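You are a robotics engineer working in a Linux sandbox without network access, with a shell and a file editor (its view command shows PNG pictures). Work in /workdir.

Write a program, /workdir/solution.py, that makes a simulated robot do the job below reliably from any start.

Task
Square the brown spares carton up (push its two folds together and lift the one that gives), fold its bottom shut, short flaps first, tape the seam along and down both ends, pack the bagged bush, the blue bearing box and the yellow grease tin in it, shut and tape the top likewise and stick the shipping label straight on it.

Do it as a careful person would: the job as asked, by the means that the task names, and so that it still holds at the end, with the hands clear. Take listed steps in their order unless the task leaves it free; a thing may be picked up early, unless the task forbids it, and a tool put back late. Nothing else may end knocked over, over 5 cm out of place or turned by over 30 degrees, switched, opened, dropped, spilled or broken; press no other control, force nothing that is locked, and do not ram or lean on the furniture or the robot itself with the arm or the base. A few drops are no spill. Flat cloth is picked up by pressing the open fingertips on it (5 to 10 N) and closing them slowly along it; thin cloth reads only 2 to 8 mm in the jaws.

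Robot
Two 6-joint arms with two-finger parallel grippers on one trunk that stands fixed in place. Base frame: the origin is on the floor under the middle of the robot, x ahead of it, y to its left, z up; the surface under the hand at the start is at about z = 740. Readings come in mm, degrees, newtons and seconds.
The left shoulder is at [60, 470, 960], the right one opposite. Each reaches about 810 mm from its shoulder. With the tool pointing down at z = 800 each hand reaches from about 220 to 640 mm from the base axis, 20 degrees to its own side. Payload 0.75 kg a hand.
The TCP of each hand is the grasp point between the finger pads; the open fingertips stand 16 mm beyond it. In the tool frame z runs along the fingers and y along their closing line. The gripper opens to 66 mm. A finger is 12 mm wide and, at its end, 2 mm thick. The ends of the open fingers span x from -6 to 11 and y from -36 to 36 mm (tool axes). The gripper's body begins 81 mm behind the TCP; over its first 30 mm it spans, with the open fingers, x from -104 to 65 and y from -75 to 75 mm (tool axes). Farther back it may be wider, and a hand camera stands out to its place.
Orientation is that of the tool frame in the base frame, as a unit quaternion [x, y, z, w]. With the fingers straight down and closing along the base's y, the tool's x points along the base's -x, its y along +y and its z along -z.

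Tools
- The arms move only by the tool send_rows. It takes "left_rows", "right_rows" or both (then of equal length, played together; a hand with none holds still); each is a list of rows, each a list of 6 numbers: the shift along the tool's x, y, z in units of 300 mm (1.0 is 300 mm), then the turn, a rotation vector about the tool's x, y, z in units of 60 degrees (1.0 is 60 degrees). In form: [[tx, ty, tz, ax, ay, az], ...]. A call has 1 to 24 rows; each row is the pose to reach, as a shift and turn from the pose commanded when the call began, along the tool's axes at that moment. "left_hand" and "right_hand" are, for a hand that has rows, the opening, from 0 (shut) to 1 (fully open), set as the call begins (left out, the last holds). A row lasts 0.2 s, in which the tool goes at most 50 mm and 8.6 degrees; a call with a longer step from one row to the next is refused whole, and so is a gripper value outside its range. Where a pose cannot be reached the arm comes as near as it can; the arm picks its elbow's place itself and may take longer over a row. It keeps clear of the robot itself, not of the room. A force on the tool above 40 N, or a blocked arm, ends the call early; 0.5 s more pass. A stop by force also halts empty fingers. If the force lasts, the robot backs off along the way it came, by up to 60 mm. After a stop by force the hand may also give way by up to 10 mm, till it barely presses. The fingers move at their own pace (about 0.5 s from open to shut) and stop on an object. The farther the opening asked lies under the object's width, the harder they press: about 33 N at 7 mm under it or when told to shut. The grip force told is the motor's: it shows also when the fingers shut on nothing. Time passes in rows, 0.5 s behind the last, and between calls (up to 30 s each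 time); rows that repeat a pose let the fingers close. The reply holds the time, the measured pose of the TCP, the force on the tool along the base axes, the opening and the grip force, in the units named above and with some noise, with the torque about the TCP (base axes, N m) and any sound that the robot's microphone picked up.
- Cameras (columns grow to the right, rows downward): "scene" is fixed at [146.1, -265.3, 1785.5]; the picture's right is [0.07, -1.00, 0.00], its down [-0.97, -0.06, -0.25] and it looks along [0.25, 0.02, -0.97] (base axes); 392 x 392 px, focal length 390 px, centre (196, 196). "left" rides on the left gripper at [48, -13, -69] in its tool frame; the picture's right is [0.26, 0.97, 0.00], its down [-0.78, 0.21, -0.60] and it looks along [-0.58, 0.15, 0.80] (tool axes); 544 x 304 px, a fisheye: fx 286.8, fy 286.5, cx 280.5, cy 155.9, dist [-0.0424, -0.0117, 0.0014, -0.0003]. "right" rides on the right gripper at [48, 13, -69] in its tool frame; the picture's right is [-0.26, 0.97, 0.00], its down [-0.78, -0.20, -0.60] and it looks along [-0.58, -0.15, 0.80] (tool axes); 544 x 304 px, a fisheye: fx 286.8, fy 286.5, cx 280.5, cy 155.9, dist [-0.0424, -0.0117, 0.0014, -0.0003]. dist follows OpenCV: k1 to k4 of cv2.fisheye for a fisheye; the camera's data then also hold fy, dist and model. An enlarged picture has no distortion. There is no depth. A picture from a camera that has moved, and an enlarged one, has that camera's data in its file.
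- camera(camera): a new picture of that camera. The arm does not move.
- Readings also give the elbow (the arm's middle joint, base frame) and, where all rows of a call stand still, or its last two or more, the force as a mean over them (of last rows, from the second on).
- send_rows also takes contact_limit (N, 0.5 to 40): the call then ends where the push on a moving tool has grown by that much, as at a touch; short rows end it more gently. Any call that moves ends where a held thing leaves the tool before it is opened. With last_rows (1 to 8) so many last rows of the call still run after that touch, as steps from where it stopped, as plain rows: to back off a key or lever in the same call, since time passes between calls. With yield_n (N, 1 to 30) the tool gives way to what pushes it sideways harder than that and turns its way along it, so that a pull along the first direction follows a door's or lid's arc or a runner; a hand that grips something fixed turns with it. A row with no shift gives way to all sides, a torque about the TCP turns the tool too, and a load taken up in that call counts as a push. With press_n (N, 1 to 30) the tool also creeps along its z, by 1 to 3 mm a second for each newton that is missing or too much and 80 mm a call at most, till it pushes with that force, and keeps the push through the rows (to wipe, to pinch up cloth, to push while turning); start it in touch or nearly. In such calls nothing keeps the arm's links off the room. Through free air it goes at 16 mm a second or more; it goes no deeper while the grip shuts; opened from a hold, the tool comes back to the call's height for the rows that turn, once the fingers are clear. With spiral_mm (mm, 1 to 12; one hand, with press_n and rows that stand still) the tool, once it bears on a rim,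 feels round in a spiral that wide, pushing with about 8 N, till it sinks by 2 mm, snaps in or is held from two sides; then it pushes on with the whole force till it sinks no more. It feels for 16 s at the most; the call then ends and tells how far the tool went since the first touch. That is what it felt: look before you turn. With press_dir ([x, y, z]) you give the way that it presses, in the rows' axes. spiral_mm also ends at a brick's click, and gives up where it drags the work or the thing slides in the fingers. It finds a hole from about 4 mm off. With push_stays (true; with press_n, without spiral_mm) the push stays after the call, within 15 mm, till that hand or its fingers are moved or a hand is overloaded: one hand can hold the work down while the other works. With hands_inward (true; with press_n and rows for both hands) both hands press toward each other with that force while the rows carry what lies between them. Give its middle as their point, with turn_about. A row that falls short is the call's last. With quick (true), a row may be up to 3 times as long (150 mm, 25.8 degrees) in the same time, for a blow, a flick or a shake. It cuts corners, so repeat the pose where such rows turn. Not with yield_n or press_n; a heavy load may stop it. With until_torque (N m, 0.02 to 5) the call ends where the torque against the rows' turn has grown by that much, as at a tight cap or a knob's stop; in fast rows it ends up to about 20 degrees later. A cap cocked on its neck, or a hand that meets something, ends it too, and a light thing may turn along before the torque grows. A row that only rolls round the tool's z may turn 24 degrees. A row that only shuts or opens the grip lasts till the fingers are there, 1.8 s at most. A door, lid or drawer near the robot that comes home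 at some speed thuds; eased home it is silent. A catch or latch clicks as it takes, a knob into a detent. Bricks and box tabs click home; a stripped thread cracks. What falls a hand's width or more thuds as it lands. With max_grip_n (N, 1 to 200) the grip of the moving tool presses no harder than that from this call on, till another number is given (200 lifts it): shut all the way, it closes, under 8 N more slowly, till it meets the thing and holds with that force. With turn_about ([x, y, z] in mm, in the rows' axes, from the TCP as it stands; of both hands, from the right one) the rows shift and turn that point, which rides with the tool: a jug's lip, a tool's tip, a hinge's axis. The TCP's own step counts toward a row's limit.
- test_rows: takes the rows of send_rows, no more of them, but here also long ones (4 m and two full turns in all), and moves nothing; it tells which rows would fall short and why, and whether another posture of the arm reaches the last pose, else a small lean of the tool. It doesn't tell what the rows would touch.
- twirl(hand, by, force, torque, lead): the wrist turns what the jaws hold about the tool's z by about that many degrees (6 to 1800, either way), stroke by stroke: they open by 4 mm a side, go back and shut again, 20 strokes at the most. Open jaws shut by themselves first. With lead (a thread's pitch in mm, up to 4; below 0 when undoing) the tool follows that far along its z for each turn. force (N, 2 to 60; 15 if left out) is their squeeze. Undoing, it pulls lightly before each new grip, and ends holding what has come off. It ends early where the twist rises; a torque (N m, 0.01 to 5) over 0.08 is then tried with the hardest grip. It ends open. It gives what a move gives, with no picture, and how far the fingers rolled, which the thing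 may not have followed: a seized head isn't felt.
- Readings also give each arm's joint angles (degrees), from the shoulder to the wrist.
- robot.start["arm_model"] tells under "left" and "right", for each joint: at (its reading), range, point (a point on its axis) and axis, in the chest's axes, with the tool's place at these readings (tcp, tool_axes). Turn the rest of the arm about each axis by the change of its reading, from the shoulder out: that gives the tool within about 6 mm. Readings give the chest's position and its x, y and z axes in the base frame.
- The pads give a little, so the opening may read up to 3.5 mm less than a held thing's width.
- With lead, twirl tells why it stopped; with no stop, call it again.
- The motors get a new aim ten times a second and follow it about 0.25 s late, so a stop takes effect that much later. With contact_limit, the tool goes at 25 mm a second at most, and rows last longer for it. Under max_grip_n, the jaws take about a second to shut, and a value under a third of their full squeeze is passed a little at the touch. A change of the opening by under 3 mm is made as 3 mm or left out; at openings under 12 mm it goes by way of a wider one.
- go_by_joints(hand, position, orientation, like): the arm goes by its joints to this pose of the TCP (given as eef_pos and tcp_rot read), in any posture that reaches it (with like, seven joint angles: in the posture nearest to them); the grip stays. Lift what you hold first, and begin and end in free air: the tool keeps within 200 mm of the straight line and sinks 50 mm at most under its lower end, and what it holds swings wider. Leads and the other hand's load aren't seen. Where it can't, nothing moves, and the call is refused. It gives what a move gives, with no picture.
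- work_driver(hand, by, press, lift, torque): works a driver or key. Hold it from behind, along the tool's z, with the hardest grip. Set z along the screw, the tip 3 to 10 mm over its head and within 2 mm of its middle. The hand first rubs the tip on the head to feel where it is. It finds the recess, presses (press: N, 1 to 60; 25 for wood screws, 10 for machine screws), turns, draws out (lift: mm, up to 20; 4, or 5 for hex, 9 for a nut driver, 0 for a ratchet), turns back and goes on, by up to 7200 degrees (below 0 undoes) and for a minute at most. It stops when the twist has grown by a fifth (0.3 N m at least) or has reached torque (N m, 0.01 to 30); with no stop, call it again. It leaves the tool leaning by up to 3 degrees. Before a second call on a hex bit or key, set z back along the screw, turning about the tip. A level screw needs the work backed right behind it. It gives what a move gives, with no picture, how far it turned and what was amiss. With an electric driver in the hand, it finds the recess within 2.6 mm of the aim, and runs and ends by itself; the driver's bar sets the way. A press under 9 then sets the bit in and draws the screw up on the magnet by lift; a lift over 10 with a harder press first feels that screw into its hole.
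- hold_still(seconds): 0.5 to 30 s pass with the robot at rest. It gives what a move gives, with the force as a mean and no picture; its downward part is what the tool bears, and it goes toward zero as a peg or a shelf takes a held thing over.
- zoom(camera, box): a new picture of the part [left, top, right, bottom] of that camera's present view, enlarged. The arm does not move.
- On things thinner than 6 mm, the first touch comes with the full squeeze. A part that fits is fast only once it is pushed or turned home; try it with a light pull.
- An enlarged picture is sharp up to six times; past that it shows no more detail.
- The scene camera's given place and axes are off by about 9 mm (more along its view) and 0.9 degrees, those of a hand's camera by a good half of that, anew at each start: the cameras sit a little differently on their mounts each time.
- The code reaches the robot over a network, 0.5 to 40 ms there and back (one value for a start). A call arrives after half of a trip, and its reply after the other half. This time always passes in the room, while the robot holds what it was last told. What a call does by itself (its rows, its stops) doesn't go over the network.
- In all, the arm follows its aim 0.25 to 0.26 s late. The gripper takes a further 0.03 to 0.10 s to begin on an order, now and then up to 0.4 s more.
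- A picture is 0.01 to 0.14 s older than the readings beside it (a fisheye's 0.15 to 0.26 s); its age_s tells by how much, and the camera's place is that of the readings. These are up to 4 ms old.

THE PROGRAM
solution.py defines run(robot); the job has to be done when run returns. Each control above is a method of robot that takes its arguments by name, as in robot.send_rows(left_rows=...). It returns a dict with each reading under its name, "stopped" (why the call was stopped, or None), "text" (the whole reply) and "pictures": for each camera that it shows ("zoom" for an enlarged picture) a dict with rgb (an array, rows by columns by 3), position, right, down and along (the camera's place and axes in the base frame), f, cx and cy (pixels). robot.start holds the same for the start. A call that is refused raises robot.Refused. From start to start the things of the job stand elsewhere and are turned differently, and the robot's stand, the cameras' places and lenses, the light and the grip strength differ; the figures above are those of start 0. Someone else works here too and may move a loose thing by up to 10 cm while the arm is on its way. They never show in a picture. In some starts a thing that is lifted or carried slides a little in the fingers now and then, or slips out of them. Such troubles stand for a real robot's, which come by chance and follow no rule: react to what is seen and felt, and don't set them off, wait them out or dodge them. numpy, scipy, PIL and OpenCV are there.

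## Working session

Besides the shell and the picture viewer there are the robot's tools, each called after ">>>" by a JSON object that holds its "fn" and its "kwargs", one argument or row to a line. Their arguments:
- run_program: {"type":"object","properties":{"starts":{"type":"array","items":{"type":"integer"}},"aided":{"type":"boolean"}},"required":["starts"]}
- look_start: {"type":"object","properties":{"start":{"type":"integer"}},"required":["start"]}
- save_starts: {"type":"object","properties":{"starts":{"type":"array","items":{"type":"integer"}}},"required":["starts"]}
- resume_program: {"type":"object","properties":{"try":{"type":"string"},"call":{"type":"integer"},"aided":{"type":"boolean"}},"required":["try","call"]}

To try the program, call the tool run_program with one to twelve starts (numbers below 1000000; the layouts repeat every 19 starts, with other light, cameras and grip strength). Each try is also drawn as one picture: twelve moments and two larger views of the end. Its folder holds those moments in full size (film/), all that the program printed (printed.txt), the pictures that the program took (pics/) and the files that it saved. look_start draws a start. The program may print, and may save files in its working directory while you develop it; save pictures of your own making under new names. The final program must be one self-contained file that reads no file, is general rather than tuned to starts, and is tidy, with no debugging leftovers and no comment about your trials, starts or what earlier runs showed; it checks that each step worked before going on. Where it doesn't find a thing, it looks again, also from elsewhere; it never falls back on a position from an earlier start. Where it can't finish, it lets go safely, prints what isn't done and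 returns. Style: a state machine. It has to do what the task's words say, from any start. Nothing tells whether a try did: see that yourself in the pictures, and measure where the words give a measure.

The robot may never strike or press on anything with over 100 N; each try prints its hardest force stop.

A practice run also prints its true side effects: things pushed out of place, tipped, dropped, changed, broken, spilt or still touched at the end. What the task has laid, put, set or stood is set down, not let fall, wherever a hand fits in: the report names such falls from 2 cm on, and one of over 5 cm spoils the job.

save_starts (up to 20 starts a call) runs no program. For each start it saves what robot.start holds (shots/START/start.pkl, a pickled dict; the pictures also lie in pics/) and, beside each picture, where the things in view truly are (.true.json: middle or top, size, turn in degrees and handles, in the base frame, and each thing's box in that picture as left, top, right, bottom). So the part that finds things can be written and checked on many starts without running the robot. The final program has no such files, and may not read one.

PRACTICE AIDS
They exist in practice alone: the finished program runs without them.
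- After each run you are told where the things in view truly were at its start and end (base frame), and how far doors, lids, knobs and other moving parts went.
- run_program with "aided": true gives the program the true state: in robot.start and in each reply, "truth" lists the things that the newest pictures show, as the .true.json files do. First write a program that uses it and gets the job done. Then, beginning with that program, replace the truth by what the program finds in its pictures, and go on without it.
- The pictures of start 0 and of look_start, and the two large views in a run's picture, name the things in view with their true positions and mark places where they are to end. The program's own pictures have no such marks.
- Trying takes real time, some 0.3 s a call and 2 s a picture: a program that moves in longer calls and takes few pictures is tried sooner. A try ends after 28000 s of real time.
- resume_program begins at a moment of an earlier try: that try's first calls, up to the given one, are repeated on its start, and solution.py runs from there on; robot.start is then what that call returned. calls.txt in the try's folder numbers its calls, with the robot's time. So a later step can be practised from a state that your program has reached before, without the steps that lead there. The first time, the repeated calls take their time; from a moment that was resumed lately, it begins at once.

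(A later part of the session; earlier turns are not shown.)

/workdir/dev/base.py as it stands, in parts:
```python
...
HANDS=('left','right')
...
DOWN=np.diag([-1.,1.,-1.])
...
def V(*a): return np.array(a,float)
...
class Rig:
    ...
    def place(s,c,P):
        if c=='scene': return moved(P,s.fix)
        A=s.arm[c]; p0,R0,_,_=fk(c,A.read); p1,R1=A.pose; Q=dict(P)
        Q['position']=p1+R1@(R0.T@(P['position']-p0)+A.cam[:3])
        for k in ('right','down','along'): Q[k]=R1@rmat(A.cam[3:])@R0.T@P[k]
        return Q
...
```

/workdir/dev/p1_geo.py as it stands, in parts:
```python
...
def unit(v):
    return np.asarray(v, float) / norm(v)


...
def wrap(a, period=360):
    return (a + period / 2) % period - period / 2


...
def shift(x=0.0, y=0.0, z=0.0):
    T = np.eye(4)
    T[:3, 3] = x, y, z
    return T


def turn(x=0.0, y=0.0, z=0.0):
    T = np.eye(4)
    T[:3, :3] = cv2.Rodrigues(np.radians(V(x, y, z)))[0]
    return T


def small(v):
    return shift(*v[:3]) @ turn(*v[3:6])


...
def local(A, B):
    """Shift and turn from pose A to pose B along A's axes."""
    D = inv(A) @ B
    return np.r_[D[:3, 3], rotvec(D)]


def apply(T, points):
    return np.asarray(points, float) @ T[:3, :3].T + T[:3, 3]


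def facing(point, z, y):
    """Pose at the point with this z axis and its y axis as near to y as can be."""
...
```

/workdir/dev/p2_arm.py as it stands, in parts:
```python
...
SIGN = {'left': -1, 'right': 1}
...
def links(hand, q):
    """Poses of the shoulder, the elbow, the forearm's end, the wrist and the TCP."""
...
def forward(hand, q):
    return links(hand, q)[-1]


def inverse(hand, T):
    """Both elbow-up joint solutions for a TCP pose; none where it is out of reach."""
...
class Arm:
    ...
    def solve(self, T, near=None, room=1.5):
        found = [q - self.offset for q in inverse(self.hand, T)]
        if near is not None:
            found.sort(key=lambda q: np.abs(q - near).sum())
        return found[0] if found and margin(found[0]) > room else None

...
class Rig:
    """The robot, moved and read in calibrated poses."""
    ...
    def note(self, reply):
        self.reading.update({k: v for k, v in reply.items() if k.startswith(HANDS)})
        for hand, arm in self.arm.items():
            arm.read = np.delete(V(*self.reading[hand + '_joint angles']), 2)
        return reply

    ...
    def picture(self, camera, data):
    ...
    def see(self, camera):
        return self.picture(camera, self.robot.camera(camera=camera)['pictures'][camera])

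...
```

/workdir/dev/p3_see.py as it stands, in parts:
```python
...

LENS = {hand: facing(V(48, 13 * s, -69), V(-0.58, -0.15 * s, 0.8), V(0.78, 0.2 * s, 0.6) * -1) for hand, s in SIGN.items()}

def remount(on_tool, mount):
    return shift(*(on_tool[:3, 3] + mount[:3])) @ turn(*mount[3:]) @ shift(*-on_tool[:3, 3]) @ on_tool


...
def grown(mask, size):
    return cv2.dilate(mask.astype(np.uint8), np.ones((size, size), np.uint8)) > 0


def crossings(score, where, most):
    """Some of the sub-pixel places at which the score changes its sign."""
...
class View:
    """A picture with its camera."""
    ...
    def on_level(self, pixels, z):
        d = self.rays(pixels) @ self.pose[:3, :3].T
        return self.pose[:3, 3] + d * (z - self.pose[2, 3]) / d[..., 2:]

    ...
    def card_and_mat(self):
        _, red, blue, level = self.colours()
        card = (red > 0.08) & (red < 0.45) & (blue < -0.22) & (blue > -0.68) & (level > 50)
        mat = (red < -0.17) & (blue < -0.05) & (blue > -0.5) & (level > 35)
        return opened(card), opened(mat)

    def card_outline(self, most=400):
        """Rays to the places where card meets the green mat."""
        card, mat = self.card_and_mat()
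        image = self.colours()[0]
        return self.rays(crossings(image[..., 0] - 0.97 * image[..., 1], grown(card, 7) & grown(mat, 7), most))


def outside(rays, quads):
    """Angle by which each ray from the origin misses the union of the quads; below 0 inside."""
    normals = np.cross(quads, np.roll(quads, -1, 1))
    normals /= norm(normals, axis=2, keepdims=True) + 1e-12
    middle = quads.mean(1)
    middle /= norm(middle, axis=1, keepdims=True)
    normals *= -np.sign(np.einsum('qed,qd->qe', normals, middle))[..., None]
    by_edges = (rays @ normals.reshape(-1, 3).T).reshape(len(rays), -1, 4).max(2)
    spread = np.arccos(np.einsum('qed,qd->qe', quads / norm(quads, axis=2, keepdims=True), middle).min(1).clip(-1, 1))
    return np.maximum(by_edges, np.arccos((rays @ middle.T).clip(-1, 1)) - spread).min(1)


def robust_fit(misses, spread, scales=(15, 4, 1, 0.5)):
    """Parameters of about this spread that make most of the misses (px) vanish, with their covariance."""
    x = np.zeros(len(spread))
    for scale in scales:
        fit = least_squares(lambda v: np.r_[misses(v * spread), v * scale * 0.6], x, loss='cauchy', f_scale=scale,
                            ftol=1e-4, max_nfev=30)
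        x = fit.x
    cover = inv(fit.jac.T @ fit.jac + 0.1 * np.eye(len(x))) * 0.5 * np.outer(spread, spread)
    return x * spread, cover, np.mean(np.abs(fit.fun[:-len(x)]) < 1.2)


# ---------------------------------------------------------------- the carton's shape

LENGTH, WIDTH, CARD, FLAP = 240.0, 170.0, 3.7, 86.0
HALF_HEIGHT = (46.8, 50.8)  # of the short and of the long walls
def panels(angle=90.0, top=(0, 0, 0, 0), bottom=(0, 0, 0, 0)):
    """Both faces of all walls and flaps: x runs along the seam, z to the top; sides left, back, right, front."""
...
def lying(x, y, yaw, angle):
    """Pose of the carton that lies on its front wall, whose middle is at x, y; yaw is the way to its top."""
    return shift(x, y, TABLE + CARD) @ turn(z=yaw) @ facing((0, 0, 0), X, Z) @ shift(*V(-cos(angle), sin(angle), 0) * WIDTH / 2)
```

View /workdir/tmp/a.png

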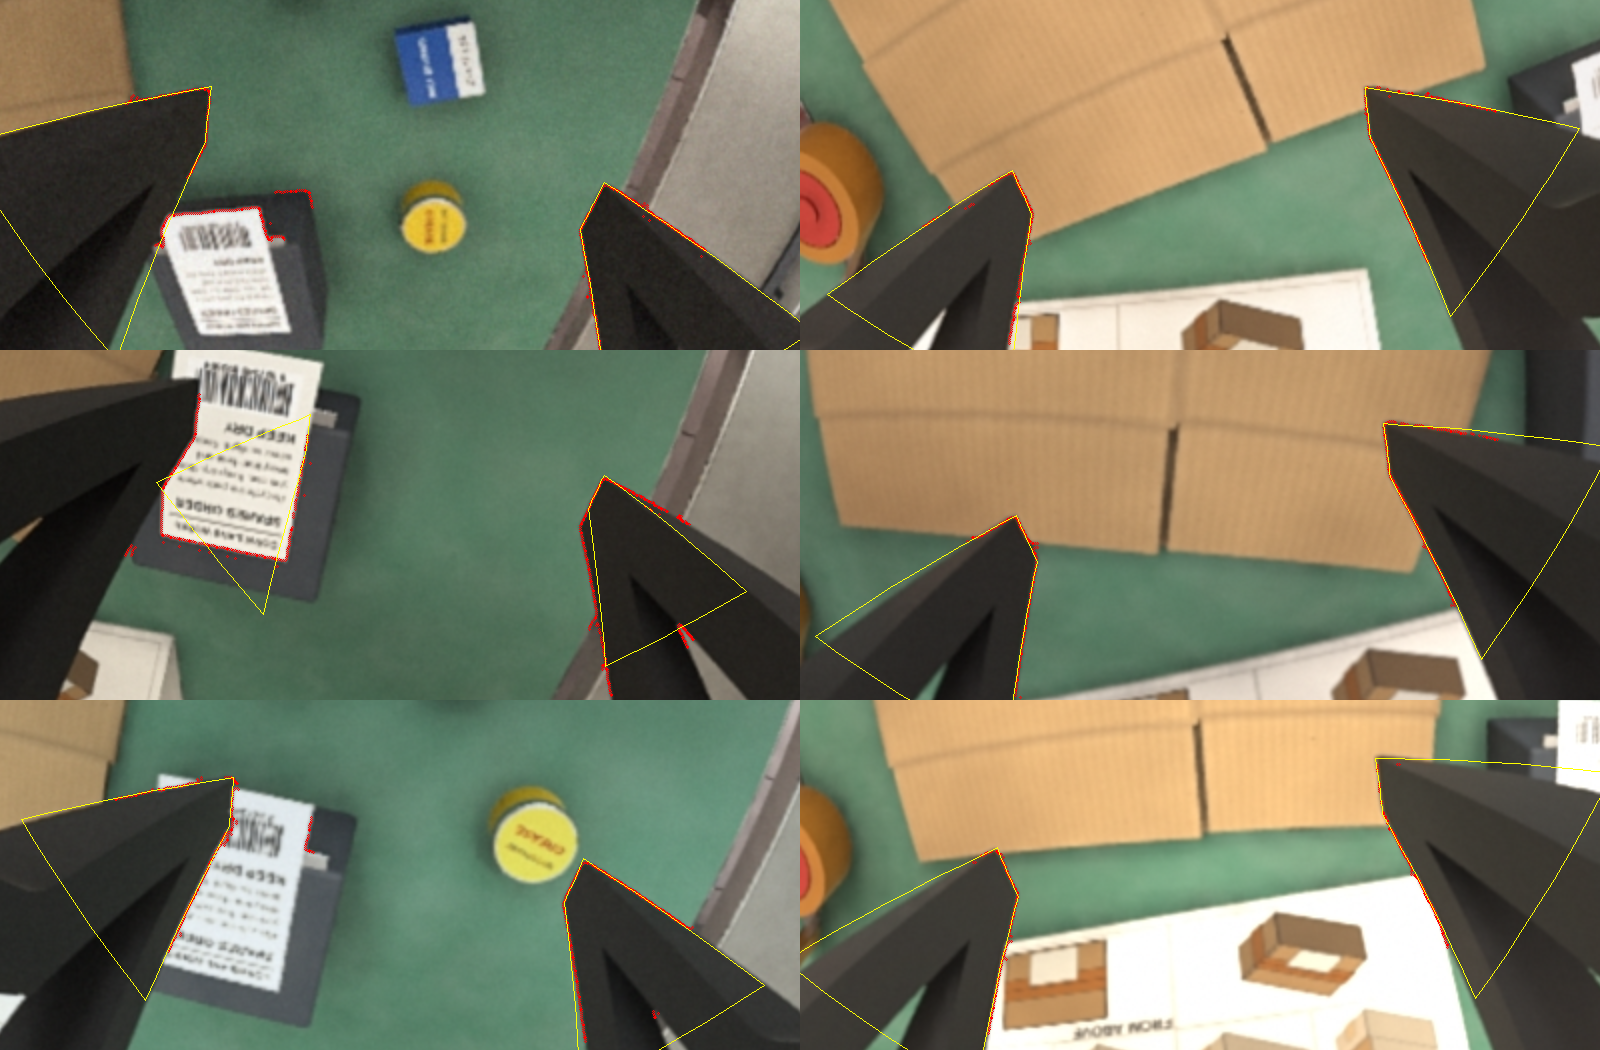

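```bash
cd /workdir; python3 - <<'E'
s=open('dev/p3_see.py').read()
a=s.index('def robust_fit'); b=s.index('# ---------------------------------------------------------------- the carton')
s=s[:a]+'''def slopes(function, x, step=1e-3):
    value = function(x)
    return value, np.column_stack([(function(x + d) - value) / step for d in step * np.eye(len(x))])


def robust_fit(misses, spread, widest=16.0):
    """Parameters of about this spread that make most misses (px) vanish; their covariance; the share that fits."""
    x, spread = np.zeros(len(spread)), np.asarray(spread, float)
    for scale in np.geomspace(widest, 0.5, 6):
        for _ in range(6):
            e, J = slopes(lambda v: misses(v * spread), x)
            weight = 60 / max(len(e), 1) / (scale ** 2 + e ** 2)
            H = J.T @ (J * weight[:, None]) + np.eye(len(x))
            change = np.linalg.solve(H, J.T @ (weight * e) + x)
            x = x - change
            if np.abs(J @ change).max(initial=0) < 0.15 * scale:
                break
    return x * spread, inv(H) * np.outer(spread, spread), np.sum(np.abs(e) < 1.2) / max(len(e), 1)


'''+s[b:]
s=s.replace('''LENS = {hand: facing(V(48, 13 * s, -69), V(-0.58, -0.15 * s, 0.8), V(0.78, 0.2 * s, 0.6) * -1) for hand, s in SIGN.items()}''','''LENS = {hand: facing(V(48, 13 * s, -69), V(-0.578, -0.153 * s, 0.802), V(-0.775, -0.206 * s, -0.597))
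        for hand, s in SIGN.items()}''')
open('dev/p3_see.py','w').write(s)
s=open('dev/p2_arm.py').read()
s=s.replace("self.robot.camera(camera=camera)['pictures'][camera]","self.note(self.robot.camera(camera=camera))['pictures'][camera]")
open('dev/p2_arm.py','w').write(s)
E
cat > dev/p4_cal.py <<'E'

# ---------------------------------------------------------------- calibration on the flat carton

FLAT = 2.0  # the flat carton's corner angle
FINGER = V([5, 33, 16], [-5, 33, 16], [-16, 33, -24], [15, 50, -24])  # outline of an open finger's end


def flat_carton(view):
    """Where the flat carton lies in a picture from above: x, y and yaw as in lying()."""
    card = view.card_and_mat()[0]
    labels, count = ndimage.label(grown(card, 3))
    if not count:
        return None
    rows, columns = np.nonzero(card & (labels == np.bincount(labels[card]).argmax()))
    points = view.on_level(np.c_[columns, rows] + 0.5, TABLE + 9)[:, :2]
    middle, size, yaw = cv2.minAreaRect(points.astype(np.float32))
    yaw = wrap(yaw + 90 * (size[0] > size[1]), 180)
    if abs(max(size) - LENGTH - WIDTH) > 35 or abs(min(size) - 2 * (FLAP + HALF_HEIGHT[1])) > 30:
        return None
    guess = V(middle[0] - sin(yaw) * WIDTH / 2, middle[1] + cos(yaw) * WIDTH / 2, yaw)
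    rays, shape = view.card_outline(), panels(FLAT)
    change, _, share = robust_fit(lambda v: outside(rays, apply(inv(view.pose) @ lying(*guess + v, FLAT), shape))
                                  * view.f[0], (10, 10, 3))
    return guess + change


def camera_by_carton(view, carton):
    """The camera's pose that explains the flat carton's outline, and its covariance; None if none does."""
    rays, quads = view.card_outline(), apply(carton, panels(FLAT))
    change, cover, share = robust_fit(lambda v: outside(rays, apply(inv(view.pose @ small(v)), quads)) * view.f[0],
                                      (25, 25, 25, 4, 4, 4), 30)
    return (view.pose @ small(change), cover) if share > 0.65 and len(rays) > 150 else None


def fingertip_rays(views):
    """Rays to the middle of each open fingertip, from pictures that show them against changing things."""
    view = views[0]
    level = cv2.GaussianBlur(np.percentile([v.rgb.max(2) for v in views], 75, axis=0).astype(np.float32), (0, 0), 0.6)
    low, high = cv2.erode(level, np.ones((5, 5))), cv2.dilate(level, np.ones((5, 5)))
    rays = view.rays(crossings(level - (low + high) / 2, (high > 1.7 * low) & (high > low + 30), 9000))
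    found = []
    for side in (1, -1):
        quad = apply(inv(view.on_tool), FINGER * V(1, side, 1))
        change = np.zeros(3)
        for cone, widest in ((11, 12), (6, 2)):
            near = rays[rays @ unit(quad[:2].mean(0) + change) > cos(cone)]
            step, _, share = robust_fit(lambda v: outside(near, quad[None] + change + v) * view.f[0], (4, 4, 2), widest)
            change = change + step
        if share > 0.6:
            found.append((FINGER[:2].mean(0) * V(1, side, 1), unit(quad[:2].mean(0) + change)))
    return found


def adjust(rig, place, scene, sights, tips):
    """Fit joint offsets, camera mounts and the carton's place to all that was seen; returns that place."""
    spread = np.r_[np.tile([1.5, 1.5, 1.5, 4, 3, 3, 3, 3, 3, 0.35, 0.35, 0.35], 2), 12, 12, 15, 1, 1, 1, 30, 30, 3]
    whiten = {}
    for hand in HANDS:
        for i, (view, _, cover) in enumerate(sights[hand]):
            play = slopes(lambda d: local(view.pose, forward(hand, view.joints + d) @ view.on_tool), np.zeros(6))[1]
            whiten[hand, i] = inv(np.linalg.cholesky(cover + 0.3 ** 2 * play @ play.T + np.diag([1, 1, 1, .01, .01, .01])))
    seat = View(rig.scene_given).pose

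    def misses(v):
        x = v * spread
        moved = lying(*place + x[30:], FLAT) @ inv(lying(*place, FLAT))
        out = [v, np.linalg.solve(np.linalg.cholesky(scene[2]),
                                  local(moved @ scene[1], seat @ small(x[24:30]) @ inv(seat) @ scene[0]))]
        for hand, (offset, mount) in zip(HANDS, x[:24].reshape(2, 2, 6)):
            for i, (view, seen, _) in enumerate(sights[hand]):
                lens = remount(view.on_tool, mount)
                out.append(whiten[hand, i] @ local(moved @ seen, forward(hand, view.joints + offset) @ lens))
            out += [(unit(apply(inv(lens), point)) - ray) / 0.005 for point, ray in tips[hand]]
        return np.concatenate(out)

    fit = least_squares(misses, np.zeros(len(spread)), loss='soft_l1', f_scale=2, ftol=1e-4)
    x = fit.x * spread
    for hand, (offset, mount) in zip(HANDS, x[:24].reshape(2, 2, 6)):
        rig.arm[hand].offset, rig.arm[hand].mount = offset, mount
    rig.scene_mount = x[24:30]
    return place + x[30:]

E
cat > dev/t3.py <<'E'
import pickle,json,time
for f in ('p1_geo','p2_arm','p3_see','p4_cal'): exec(open(f'/workdir/dev/{f}.py').read())
np.set_printoptions(precision=1, suppress=True, linewidth=200)
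class R: pass
for s in (7,13,10):
    data,T=pickle.load(open(f'runs/005_start{s}/data.pkl','rb'))
    r=R(); r.start=pickle.load(open(f'shots/{s}/start.pkl','rb')); g=Rig(r)
    t0=time.time()
    sv=g.picture('scene',data[0][1]); place=flat_carton(sv); l=T['brown spares carton left wall']['centre']; print(place,'true',l[0],l[1]-35)
    scene=(sv.pose,)+camera_by_carton(sv,lying(*place,FLAT))
    S={h:[] for h in HANDS}; W={h:[] for h in HANDS}
    for h,P,rd in data[1:]:
        g.note(rd); v=g.picture(h,P); W[h].append(v); f=camera_by_carton(v,lying(*place,FLAT))
        if f: S[h].append((v,)+f)
    print([len(S[h]) for h in HANDS],time.time()-t0)
    for sl,use in ((slice(0,22),0),(slice(0,22),1),(slice(0,7),1),(slice(7,14),1),(slice(14,22),1)):
        t0=time.time()
        tips={h:fingertip_rays(W[h][sl]) if use else [] for h in HANDS}
        p=adjust(g,place,scene,{h:S[h][sl] for h in HANDS},tips)
        pr=[]
        for h in HANDS:
            q=inverse(h,shift(380,-25 if h=='left' else -400,760)@turn(z=-90*-SIGN[h])@DOWN)[0]
            pr.append(forward(h,q+g.arm[h].offset)[:3,3]-forward(h,q)[:3,3])
        print(sl.start,use,[len(tips[h]) for h in HANDS],p,*[np.r_[g.arm[h].offset] for h in HANDS],*[g.arm[h].mount for h in HANDS],'| tcp',*pr,'%.1fs'%(time.time()-t0))
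    print(g.scene_mount)
E
time python3 dev/t3.py
```

```text
[ 434.9 -149.2   -0.2] true 420.0 -145.0
[22, 22] 4.565669536590576
0 0 [0, 0] [ 423.9 -147.6   -0.1] [-2.7 -0.3 -0.1  7.8 -1.3  0.8] [-0.  -0.2  0.3 -0.9 -0.9  2.2] [ 0.3  3.3 -1.   0.1  0.2 -0. ] [-1.6 -1.6 -0.6  0.4  0.2  0. ] | tcp [ 5.3 -5.   5.6] [ 1.6 -1.3  0.3] 5.8s
0 1 [2, 2] [ 423.8 -148.2   -0.1] [-2.6 -0.3 -0.1  7.7 -1.2  1. ] [ 0.  -0.2  0.5 -0.8 -1.1  2.2] [-1.6  3.1 -0.8  0.2  0.  -0. ] [-2.7 -1.7 -1.9  0.4  0.2  0. ] | tcp [ 4.8 -5.3  5.8] [ 0.7 -1.4 -0.2] 5.8s
0 1 [2, 2] [ 425.2 -148.8   -0.2] [-2.8 -0.5  0.   7.8 -1.2  0.6] [-0.2 -0.3  0.6 -0.8 -1.   2.1] [-1.9  4.3  0.9  0.1  0.  -0. ] [-3.2 -1.3 -2.   0.4  0.1  0. ] | tcp [ 5.9 -4.5  7. ] [ 0.5 -2.7 -0.1] 2.0s
7 1 [2, 2] [ 423.9 -149.1   -0.3] [-2.6 -0.5 -0.1  7.6 -0.9  0.9] [-0.  -0.1  0.2 -0.7 -0.9  2.3] [-2.1  3.6  1.4  0.2 -0.  -0. ] [-4.2 -2.9 -2.3  0.3  0.2  0. ] | tcp [ 4.5 -4.9  7.6] [ 1.9 -1.1 -0.2] 2.2s
14 1 [2, 2] [ 422.8 -147.6    0.2] [-2.4 -0.8  0.4  7.5 -1.6  1.4] [ 0.3  0.   0.4 -1.  -1.1  2.2] [-2.6  2.7  0.3  0.1 -0.1 -0. ] [-2.6 -1.9 -2.5  0.4  0.1  0. ] | tcp [ 3.7 -6.   7.3] [ 0.9 -0.  -1. ] 1.9s
[11.7 -1.9 -7.4 -0.7 -0.6 -0.2]
[ 398.3 -139.6   -0.4] true 370.0 -145.0
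[22, 22] 4.202009439468384
0 0 [0, 0] [ 365.3 -141.6    0.4] [-0.5  0.4 -0.2  0.5  2.1  0.3] [ 0.  -0.1  0.   0.8  1.  -0.9] [-3.   4.8  4.5 -0.1  0.7 -0. ] [ 1.7  1.5 -0.5  0.1 -0.2 -0. ] | tcp [-1.2  8.7 -3.1] [-3.4  0.9  0.6] 8.5s
0 1 [2, 2] [ 365.6 -142.1    0.3] [-0.5  0.3 -0.2  0.5  2.2  0.3] [-0.  -0.1  0.3  0.8  0.7 -0.8] [-4.9  4.4  5.3 -0.   0.6 -0.1] [ 0.7  1.9 -2.3  0.1 -0.3 -0.1] | tcp [-1.5  8.6 -2.4] [-4.9  0.4 -0.4] 8.5s
0 1 [2, 2] [ 364.3 -142.4    0.1] [-0.5 -0.   0.2  0.5  2.3  0.1] [-0.  -0.4  0.8  0.9  0.6 -0.6] [-5.2  4.2  7.2 -0.   0.5 -0. ] [-0.3  1.9 -2.7  0.1 -0.3 -0.1] | tcp [-1.9  9.1 -0.4] [-7.1 -0.   0. ] 6.9s
7 1 [2, 2] [ 365.1 -142.4    0.5] [-0.4 -0.   0.1  0.2  2.4  0.6] [ 0.3  0.2 -0.2  0.8  1.1 -0.5] [-5.2  4.6  7.6  0.1  0.6 -0.1] [-1.7  2.1 -2.3 -0.  -0.1 -0.1] | tcp [-1.8  9.1 -0.1] [-3.7  2.6 -0.5] 4.1s
14 1 [2, 2] [ 367.1 -141.6    0.4] [-0.5  0.3 -0.4  0.5  2.5  0.3] [-0.2  0.1  0.1  0.8  0.6 -0.9] [-6.1  4.1  6.6 -0.   0.5 -0.1] [ 0.2  2.  -2.4  0.1 -0.2 -0.1] | tcp [-1.2  8.5 -1.1] [-3.6 -0.3 -0.8] 3.7s
[17.8 19.4 14.2 -0.5 -0.3 -0.6]
[ 460.9 -238.7   -0.1] true 470.0 -245.0
[22, 22] 3.5337581634521484
0 0 [0, 0] [ 468.5 -249.6   -0.5] [ 0.1  0.5 -0.6  1.3 -1.8 -1.6] [ 0.1  0.2 -0.2 -2.   1.1 -4.2] [ 4.5 -0.8  1.5  0.1  0.   0. ] [-0.1  1.9 -0.9 -0.1  0.6 -0.1] | tcp [-0.4 -9.1 -2.2] [-2.5 -3.7 -0.5] 6.8s
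0 1 [2, 2] [ 468.9 -250.1   -0.6] [ 0.1  0.6 -0.7  1.4 -1.8 -1.6] [ 0.   0.1  0.2 -2.   0.9 -4.2] [ 2.7 -0.3  1.7  0.  -0.1  0.1] [-1.7  2.1 -2.4 -0.1  0.6 -0. ] | tcp [-0.8 -9.5 -2.2] [-3.8 -4.5 -1. ] 7.7s
0 1 [2, 2] [ 470.5 -248.    -0.5] [-0.   0.1 -0.1  1.5 -2.1 -1.8] [ 0.3  0.4  0.  -2.1  0.7 -4.2] [ 1.   0.7  2.9 -0.1 -0.2  0. ] [-2.7  2.  -2.8 -0.1  0.4  0. ] | tcp [-0.1 -8.9 -0.3] [-3.5 -3.3 -2.4] 4.5s
7 1 [2, 2] [ 469.3 -251.6   -0.6] [ 0.1  0.5 -0.6  1.3 -1.7 -1.6] [-0.1  0.1  0.3 -1.9  0.8 -4.3] [ 1.   0.8  2.8  0.1 -0.2  0. ] [-2.9  2.4 -3.1 -0.1  0.5  0.1] | tcp [-1.  -9.2 -1.5] [-4.8 -5.2 -1.5] 3.7s
14 1 [2, 2] [ 469.3 -252.2   -0.7] [ 0.2  0.8 -1.2  1.6 -1.5 -1.7] [-0.3  0.   0.1 -2.   1.1 -4.5] [ 1.1 -0.1  3.5 -0.2 -0.2  0. ] [-2.8  2.2 -1.6 -0.   0.6  0. ] | tcp [ -1.4 -10.7  -1.7] [-3.  -6.5 -0.2] 3.7s
[  8.8 -10.7 -21.8   0.6  -0.1   0.8]
real	1m29.264s
user	1m28.872s
sys	0m0.282s
```

```bash
cd /workdir; cat > dev/t4.py <<'E'
import pickle,json,time
for f in ('p1_geo','p2_arm','p3_see','p4_cal'): exec(open(f'/workdir/dev/{f}.py').read())
np.set_printoptions(precision=1, suppress=True, linewidth=200)
class R: pass
M={7:([0.3,3.3,-1,.1,.2,0],[-1.6,-1.6,-.6,.4,.2,0]),13:([-3,4.8,4.5,-.1,.7,0],[1.7,1.5,-.5,.1,-.2,0]),10:([4.5,-.8,1.5,.1,0,0],[-.1,1.9,-.9,-.1,.6,-.1])}
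E=[]
for s in (7,13,10):
    data,T=pickle.load(open(f'runs/005_start{s}/data.pkl','rb'))
    r=R(); r.start=pickle.load(open(f'shots/{s}/start.pkl','rb')); g=Rig(r)
    W={h:[] for h in HANDS}
    for h,P,rd in data[1:]:
        g.note(rd); W[h].append(g.picture(h,P))
    for h,m in zip(HANDS,M[s]):
        on=W[h][0].on_tool.copy(); on[:3,3]=np.mean([v.on_tool[:3,3] for v in W[h]],0); print(on[:3,3])
        lens=remount(on,V(*m)); t=fingertip_rays(W[h]); d=[lens[:3,:3]@r for p,r in t]; c=lens[:3,3]
        # distances so that the tips are 66 apart along y
        ab=np.linalg.lstsq(np.c_[d[0],-d[1]],V(0,66,0),rcond=None)[0]
        mid=c+(ab[0]*d[0]+ab[1]*d[1])/2; print(s,h,mid,ab[0]*d[0]-ab[1]*d[1]); E.append(mid)
print(np.mean(E,0),np.std(E,0))
E
time python3 dev/t4.py
```

```text
[ 47.8 -12.6 -69.7]
7 left [ 4.5 -0.2 13.4] [ 0.1 66.   0. ]
[ 47.6  12.9 -69.4]
7 right [ 2.1  0.5 17.6] [-0.2 66.  -0.1]
[ 48.3 -12.6 -69.4]
13 left [ 4.7 -0.3 12.8] [-0.2 66.  -0.1]
[ 47.7  12.9 -69.5]
13 right [ 2.5 -0.4 17.6] [-0.2 66.  -0.1]
[ 47.7 -12.8 -68.7]
10 left [ 4.7 -1.6 13.4] [ 0.2 66.   0.1]
[ 48.1  12.7 -69.5]
10 right [ 3.3  0.5 17. ] [ 0.6 66.   0.3]
[ 3.6 -0.2 15.3] [1.1 0.7 2.1]
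real	0m2.151s
user	0m2.019s
sys	0m0.183s
```

```bash
cd /workdir; cat > dev/t5.py <<'E'
import pickle,json,time
for f in ('p1_geo','p2_arm','p3_see','p4_cal'): exec(open(f'/workdir/dev/{f}.py').read())
np.set_printoptions(precision=1, suppress=True, linewidth=200)
class R: pass
E={h:[] for h in HANDS}
for s in range(19):
    r=R(); r.start=pickle.load(open(f'shots/{s}/start.pkl','rb')); g=Rig(r)
    for h in HANDS:
        v=g.picture(h,r.start['pictures'][h]); t=fingertip_rays([v])
        if len(t)<2: continue
        lens=v.on_tool; d=[lens[:3,:3]@r for p,r in t]; c=lens[:3,3]
        ab=np.linalg.lstsq(np.c_[d[0],-d[1]],V(0,66,0),rcond=None)[0]
        mid=c+(ab[0]*d[0]+ab[1]*d[1])/2; E[h].append(mid)
for h in HANDS: print(h,len(E[h]),np.mean(E[h],0),np.median(E[h],0),np.std(E[h],0)); print(np.array(E[h]).T)
E
time python3 dev/t5.py
```

```text
Traceback (most recent call last):
  File "/workdir/dev/t5.py", line 9, in <module>
    v=g.picture(h,r.start['pictures'][h]); t=fingertip_rays([v])
                                             ~~~~~~~~~~~~~~^^^^^
  File "<string>", line 47, in fingertip_rays
  File "<string>", line 109, in robust_fit
  File "<string>", line 100, in slopes
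  File "<string>", line 109, in <lambda>
  File "<string>", line 47, in <lambda>
  File "<string>", line 94, in outside
ValueError: cannot reshape array of size 0 into shape (0,newaxis,4)

real	0m1.260s
user	0m1.309s
sys	0m0.098s
```

```bash
cd /workdir; sed -i 's/reshape(len(rays), -1, 4)/reshape(len(rays), len(quads), 4)/' dev/p3_see.py; python3 dev/t5.py
```

```text
left 8 [ 2.3 -0.9 16.5] [ 3.1 -1.  16.9] [2.6 3.  3.9]
[[ 5.1  3.5  5.3  0.7 -2.  -1.   4.   2.7]
 [-2.9 -2.4  0.6 -0.3  1.2 -6.3 -1.7  4.8]
 [10.7 15.2 14.1 18.6 20.9 19.5 11.6 21.4]]
right 10 [ 4.9 -0.9 17.2] [ 3.9 -1.3 17.7] [3.  2.1 2.6]
[[ 2.5  5.9  4.6  6.7  9.5  3.2  3.   1.2  1.9 10.5]
 [-4.1 -0.9 -1.9  1.1 -2.6  2.8 -1.4 -1.1 -2.9  2. ]
 [20.3 16.6 16.6 10.3 19.3 18.3 17.4 18.5 18.  16.3]]
```

```bash
cd /workdir; sed -i 's/^FINGER = .*/FINGER = V([8, 33, 16], [-2, 33, 16], [-13, 33, -24], [18, 50, -24])  # outline of an open finger'"'"'s end/' dev/p4_cal.py; cat > dev/t6.py <<'E'
import pickle,json,time
for f in ('p1_geo','p2_arm','p3_see','p4_cal'): exec(open(f'/workdir/dev/{f}.py').read())
np.set_printoptions(precision=1, suppress=True, linewidth=200)
class R: pass
def grav(h,q):
    def U(q):
        sh,el,fo,wr,t=links(h,q); return 9.81e-3*(0.8*el[2,3]+0.8*(el[2,3]+fo[2,3])/2+1.0*(fo[2,3]+t[2,2]*90)-t[2,0]*10)
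    return -np.array([(U(q+np.eye(6)[i]*0.5)-U(q-np.eye(6)[i]*0.5))*57.3 for i in range(6)])
for s in (7,13,10):
    data,T=pickle.load(open(f'runs/005_start{s}/data.pkl','rb'))
    r=R(); r.start=pickle.load(open(f'shots/{s}/start.pkl','rb')); g=Rig(r)
    l=T['brown spares carton left wall']['centre']; place=V(l[0],l[1]-35,0)
    S={h:[] for h in HANDS}; W={h:[] for h in HANDS}
    for h,P,rd in data[1:]:
        g.note(rd); v=g.picture(h,P); W[h].append(v); f=camera_by_carton(v,lying(*place,FLAT))
        if f: S[h].append((v,)+f)
    for h in HANDS:
        tips=fingertip_rays(W[h]); G=[grav(h,v.joints) for v,_,_ in S[h]]
        Wh=[]
        for v,_,cover in S[h]:
            play = slopes(lambda d: local(v.pose, forward(h, v.joints + d) @ v.on_tool), np.zeros(6))[1]
            Wh.append(inv(np.linalg.cholesky(cover + 0.2 ** 2 * play @ play.T + np.diag([1, 1, 1, .01, .01, .01]))))
        for model in ('','grav','play','gain','base','grav+play','grav+base'):
            def res(x,full=False):
                out=[x/np.r_[[4]*6,3,3,3,.35,.35,.35,[2]*6,[2]*6,5,5,5,1,1,1]]; E=[]
                for (v,seen,_),gr,w in zip(S[h],G,Wh):
                    dq=x[:6].copy()
                    if 'grav' in model: dq+=x[12:18]*gr
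                    if 'play' in model: dq+=x[18:24]*np.tanh(gr*10)
                    if 'gain' in model: dq+=x[18:24]*(v.joints-V(40,30,70,0,70,0))/100
                    lens=remount(v.on_tool,x[6:12]); T=forward(h,v.joints+dq)@lens
                    if 'base' in model: T=shift(*SHOULDER[h])@small(x[24:30])@shift(*-SHOULDER[h])@T
                    e=local(seen,T); out.append(w@e); E.append(e)
                out+=[(unit(apply(inv(lens), point)) - ray) / 0.005 for point, ray in tips]
                return np.array(E) if full else np.concatenate(out)
            f=least_squares(res,np.zeros(30),loss='soft_l1',f_scale=2,ftol=1e-3); x=f.x; E=res(x,True)
            print(s,h[0],'%-10s cost %5.1f pos %.1f rot %.2f'%(model,f.cost,np.sqrt((E[:,:3]**2).sum(1).mean()),np.sqrt((E[:,3:]**2).sum(1).mean())),*[x[i:i+6] for i in range(0,30,6) if abs(x[i:i+6]).max()>0.01])
print(np.array(G).mean(0),np.array(G).std(0))
E
time python3 dev/t6.py
```

```text
7 l            cost  42.1 pos 4.2 rot 0.69 [-2.5 -1.4  1.4  7.8 -1.7  1. ] [-0.3  2.7  0.3 -0.   0.2 -0. ]
7 l grav       cost  39.6 pos 4.1 rot 0.68 [-2.5 -1.  -2.7  7.8 -1.4  1. ] [-0.3  2.6  0.3 -0.   0.2 -0. ] [ 0.  -0.   1.  -0.  -1.   0.3]
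7 l play       cost  41.3 pos 4.2 rot 0.70 [-2.5 -1.1  1.2  7.8 -1.4  1. ] [-0.3  2.7  0.3 -0.   0.2 -0. ] [ 0.  -0.3  0.3 -0.  -0.3  0.1]
7 l gain       cost  37.5 pos 4.1 rot 0.64 [-2.4 -1.3  1.5  7.8 -2.1  1. ] [-0.2  2.7  0.1  0.   0.2 -0. ] [-0.5 -1.4 -1.7  0.2 -0.9 -0.1]
7 l base       cost  22.6 pos 3.7 rot 0.58 [-2.3 -0.7  0.3  7.7 -1.2  1.3] [-0.6  2.9  0.8  0.2  0.1 -0. ] [-1.2  3.7 -2.  -0.  -0.3  0.1]
7 l grav+play  cost  39.2 pos 4.1 rot 0.68 [-2.5 -0.7 -2.4  7.8 -1.3  1. ] [-0.3  2.6  0.3 -0.   0.2 -0. ] [-0.  -0.   1.   0.8 -0.8 -0.1] [-0.  -0.2 -0.6 -0.2 -0.2  0.1]
7 l grav+base  cost  22.5 pos 3.7 rot 0.58 [-2.3 -1.   0.8  7.7 -1.2  1.3] [-0.6  2.9  0.9  0.2  0.1 -0. ] [-0.   0.  -0.1  0.1  0.2  0.1] [-1.1  3.7 -2.2 -0.1 -0.3  0.1]
7 r            cost  18.8 pos 2.3 rot 0.26 [ 0.4 -0.6  0.9 -0.8 -1.1  2.5] [-1.4 -2.  -0.5  0.4  0.2 -0. ]
7 r grav       cost  15.3 pos 2.0 rot 0.25 [ 0.4 -1.1  0.9 -0.7 -1.   2.5] [-1.5 -2.  -0.1  0.4  0.2 -0. ] [ 0.   0.1 -0.   0.4  0.1  0.4]
7 r play       cost  17.8 pos 2.2 rot 0.26 [ 0.4 -0.5  0.7 -0.7 -1.1  2.5] [-1.4 -2.  -0.4  0.4  0.2 -0. ] [-0.  -0.1  0.2  0.1  0.   0.1]
7 r gain       cost  15.0 pos 2.0 rot 0.25 [ 0.4 -0.6  0.9 -0.7 -1.   2.5] [-1.4 -2.  -0.4  0.4  0.2 -0. ] [ 0.   0.4 -0.4 -0.5 -0.4 -0. ]
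7 r base       cost  12.1 pos 2.0 rot 0.25 [ 0.2 -0.4  0.2 -0.9 -0.9  2.4] [-1.2 -1.8 -0.8  0.4  0.2  0. ] [-3.1  1.  -0.  -0.   0.3  0. ]
7 r grav+play  cost  15.2 pos 2.0 rot 0.25 [ 0.4 -0.9  0.7 -0.7 -1.   2.5] [-1.5 -2.  -0.1  0.4  0.2 -0. ] [-0.   0.1 -0.   0.6  0.2  0.1] [ 0.  -0.2  0.2 -0.1 -0.   0.1]
7 r grav+base  cost  11.6 pos 2.0 rot 0.25 [ 0.2 -0.8 -0.  -1.  -0.9  2.4] [-1.2 -1.8 -0.8  0.4  0.2 -0. ] [-0.   0.   0.1 -0.1 -0.   0.5] [-2.8  1.1 -0.4 -0.   0.4  0. ]
13 l            cost  55.2 pos 3.0 rot 0.44 [-0.8  0.9 -1.3  0.6  2.8 -0.3] [-4.4  4.5  7.3 -0.1  0.8 -0. ]
13 l grav       cost  51.4 pos 3.0 rot 0.42 [-0.8  0.4  3.1  0.6  2.6 -0.3] [-4.4  4.5  7.6 -0.1  0.7 -0. ] [ 0.   0.1 -1.   0.6  0.9 -0.3]
13 l play       cost  53.2 pos 3.0 rot 0.46 [-0.8  0.7 -1.1  0.6  2.6 -0.3] [-4.4  4.5  7.5 -0.1  0.7 -0. ] [-0.   0.2 -0.3  0.1  0.3 -0.1]
13 l gain       cost  50.1 pos 2.8 rot 0.41 [-0.8  0.9 -1.5  0.7  3.1 -0.3] [-4.3  4.6  7.4 -0.1  0.7 -0. ] [-0.2  1.5  1.7 -0.5  0.8 -0.1]
13 l base       cost  22.0 pos 2.1 rot 0.26 [-0.   0.3 -0.3  0.4  2.2  0.5] [-3.8  4.3  7.1 -0.1  0.7 -0.1] [9.4 0.7 1.9 0.1 0.1 0. ]
13 l grav+play  cost  51.1 pos 3.0 rot 0.42 [-0.8  0.3  2.6  0.7  2.6 -0.3] [-4.4  4.5  7.6 -0.1  0.7 -0. ] [-0.   0.1 -1.1  0.4  0.6 -0.1] [-0.   0.1  0.6  0.1  0.2 -0. ]
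13 l grav+base  cost  21.7 pos 2.1 rot 0.26 [-0.   0.5 -0.5  0.4  2.1  0.5] [-3.8  4.3  7.1 -0.1  0.7 -0.1] [-0.   0.   0.1  0.2  0.3 -0.5] [ 9.6  0.6  1.7 -0.1 -0.   0. ]
13 r            cost  21.5 pos 2.6 rot 0.38 [-0.7  0.2 -0.3  0.8  1.  -1.1] [ 2.1  1.6 -0.9  0.1 -0.2 -0.1]
13 r grav       cost  20.3 pos 2.6 rot 0.37 [-0.7  0.5  0.5  0.8  1.  -1.1] [ 2.3  1.6 -1.3  0.1 -0.2 -0.1] [-0.  -0.  -0.2 -0.1 -0.2 -0.5]
13 r play       cost  21.0 pos 2.7 rot 0.38 [-0.7  0.2 -0.2  0.8  1.  -1.1] [ 2.1  1.6 -1.1  0.1 -0.2 -0.1] [-0.   0.  -0.1 -0.  -0.1 -0.2]
13 r gain       cost  20.2 pos 2.6 rot 0.39 [-0.7  0.1 -0.1  0.8  0.9 -1.1] [ 2.3  1.7 -1.5  0.1 -0.2 -0.1] [-0.2 -0.7 -0.4 -0.1 -0.   0. ]
13 r base       cost  15.5 pos 2.2 rot 0.30 [-0.3  0.  -0.1  0.5  1.  -0.7] [ 2.   1.7 -0.9  0.1 -0.2 -0. ] [ 2.  -0.8 -0.2  0.3  0.2 -0. ]
13 r grav+play  cost  20.1 pos 2.6 rot 0.37 [-0.7  0.4  0.4  0.8  1.  -1.1] [ 2.3  1.7 -1.3  0.1 -0.2 -0.1] [ 0.  -0.  -0.2  0.   0.1 -0. ] [ 0.   0.1  0.1 -0.  -0.1 -0.2]
13 r grav+base  cost  15.2 pos 2.2 rot 0.30 [-0.3  0.1  0.4  0.5  1.  -0.7] [ 2.1  1.8 -1.1  0.1 -0.3 -0. ] [-0.  -0.  -0.1 -0.3 -0.  -0.1] [ 1.6 -1.3 -0.1  0.2  0.3 -0. ]
10 l            cost  44.8 pos 3.6 rot 0.54 [-0.1  0.5 -0.4  1.2 -2.  -1.1] [ 5.8 -0.6 -1.   0.1  0.   0. ]
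10 l grav       cost  43.9 pos 3.6 rot 0.53 [-0.1  0.6 -0.2  1.1 -2.1 -1.1] [ 5.8 -0.5 -1.1  0.1  0.   0. ] [-0.  -0.  -0.  -0.1  0.3 -1.5]
10 l play       cost  43.5 pos 3.6 rot 0.53 [-0.1  0.4 -0.3  1.2 -1.6 -1.1] [ 5.9 -0.5 -1.1  0.1 -0.   0. ] [-0.   0.1 -0.1 -0.  -0.4 -0.3]
10 l gain       cost  43.9 pos 3.5 rot 0.52 [-0.   0.5 -0.2  1.1 -1.9 -1.1] [ 5.7 -0.4 -0.9  0.1 -0.   0. ] [-0.4 -0.2  0.1  0.1  0.4 -0.1]
10 l base       cost  25.1 pos 3.3 rot 0.45 [-0.5  0.3 -0.6  1.4 -1.8 -1.6] [3.8 0.  3.3 0.  0.  0.1] [-6.2  1.6  0.4  0.1 -0.   0. ]
10 l grav+play  cost  43.4 pos 3.6 rot 0.53 [-0.1  0.6 -0.3  1.1 -1.7 -1.1] [ 5.9 -0.5 -1.1  0.1 -0.   0. ] [ 0.  -0.  -0.  -0.1  0.3 -0.1] [ 0.   0.1 -0.1 -0.  -0.4 -0.3]
10 l grav+base  cost  24.7 pos 3.3 rot 0.45 [-0.5  0.5  0.7  1.4 -1.8 -1.6] [ 3.9  0.   3.3  0.  -0.   0.1] [-0.   0.  -0.3  0.2  0.1 -0.8] [-6.1  1.7  0.7 -0.1 -0.1  0. ]
10 r            cost  18.3 pos 2.1 rot 0.25 [ 0.6  0.7 -0.9 -2.   1.2 -4.4] [-0.6  2.2 -0.9 -0.   0.7  0.1]
10 r grav       cost  14.7 pos 1.9 rot 0.26 [ 0.6  1.1 -1.6 -2.   1.1 -4.3] [-0.4  2.2 -1.5 -0.   0.7  0.1] [ 0.  -0.   0.2 -0.6 -0.4  0.6]
10 r play       cost  16.3 pos 2.0 rot 0.25 [ 0.6  0.6 -0.7 -2.   1.2 -4.4] [-0.5  2.2 -1.2 -0.   0.7  0.1] [-0.   0.1 -0.2 -0.1 -0.1  0.2]
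10 r gain       cost  14.2 pos 1.8 rot 0.28 [ 0.5  0.7 -0.8 -2.   1.1 -4.3] [-0.2  2.2 -1.7 -0.   0.6  0.1] [-0.5 -0.6  0.1  0.7  0.3 -0. ]
10 r base       cost  11.2 pos 1.6 rot 0.22 [ 0.6  0.2 -0.  -2.1  1.1 -4.3] [-0.3  2.1 -1.5 -0.1  0.7  0.1] [ 3.5  1.7 -0.6  0.1 -0.1  0. ]
10 r grav+play  cost  14.5 pos 1.9 rot 0.25 [ 0.6  0.9 -1.3 -2.   1.1 -4.3] [-0.4  2.2 -1.5 -0.   0.7  0.1] [-0.  -0.   0.2 -0.6 -0.4  0. ] [ 0.   0.2 -0.3  0.  -0.   0.2]
10 r grav+base  cost  10.8 pos 1.5 rot 0.22 [ 0.6  0.2 -1.1 -2.   1.  -4.3] [-0.3  2.1 -1.6 -0.1  0.7  0.1] [ 0.   0.   0.3 -0.1 -0.2  0.1] [ 3.5  1.6 -0.2  0.1 -0.1  0. ]
[ 0.   7.1  3.9 -0.  -0.   0. ] [0.  1.9 0.2 0.2 0.2 0. ]
real	1m19.497s
user	1m18.513s
sys	0m0.227s
```

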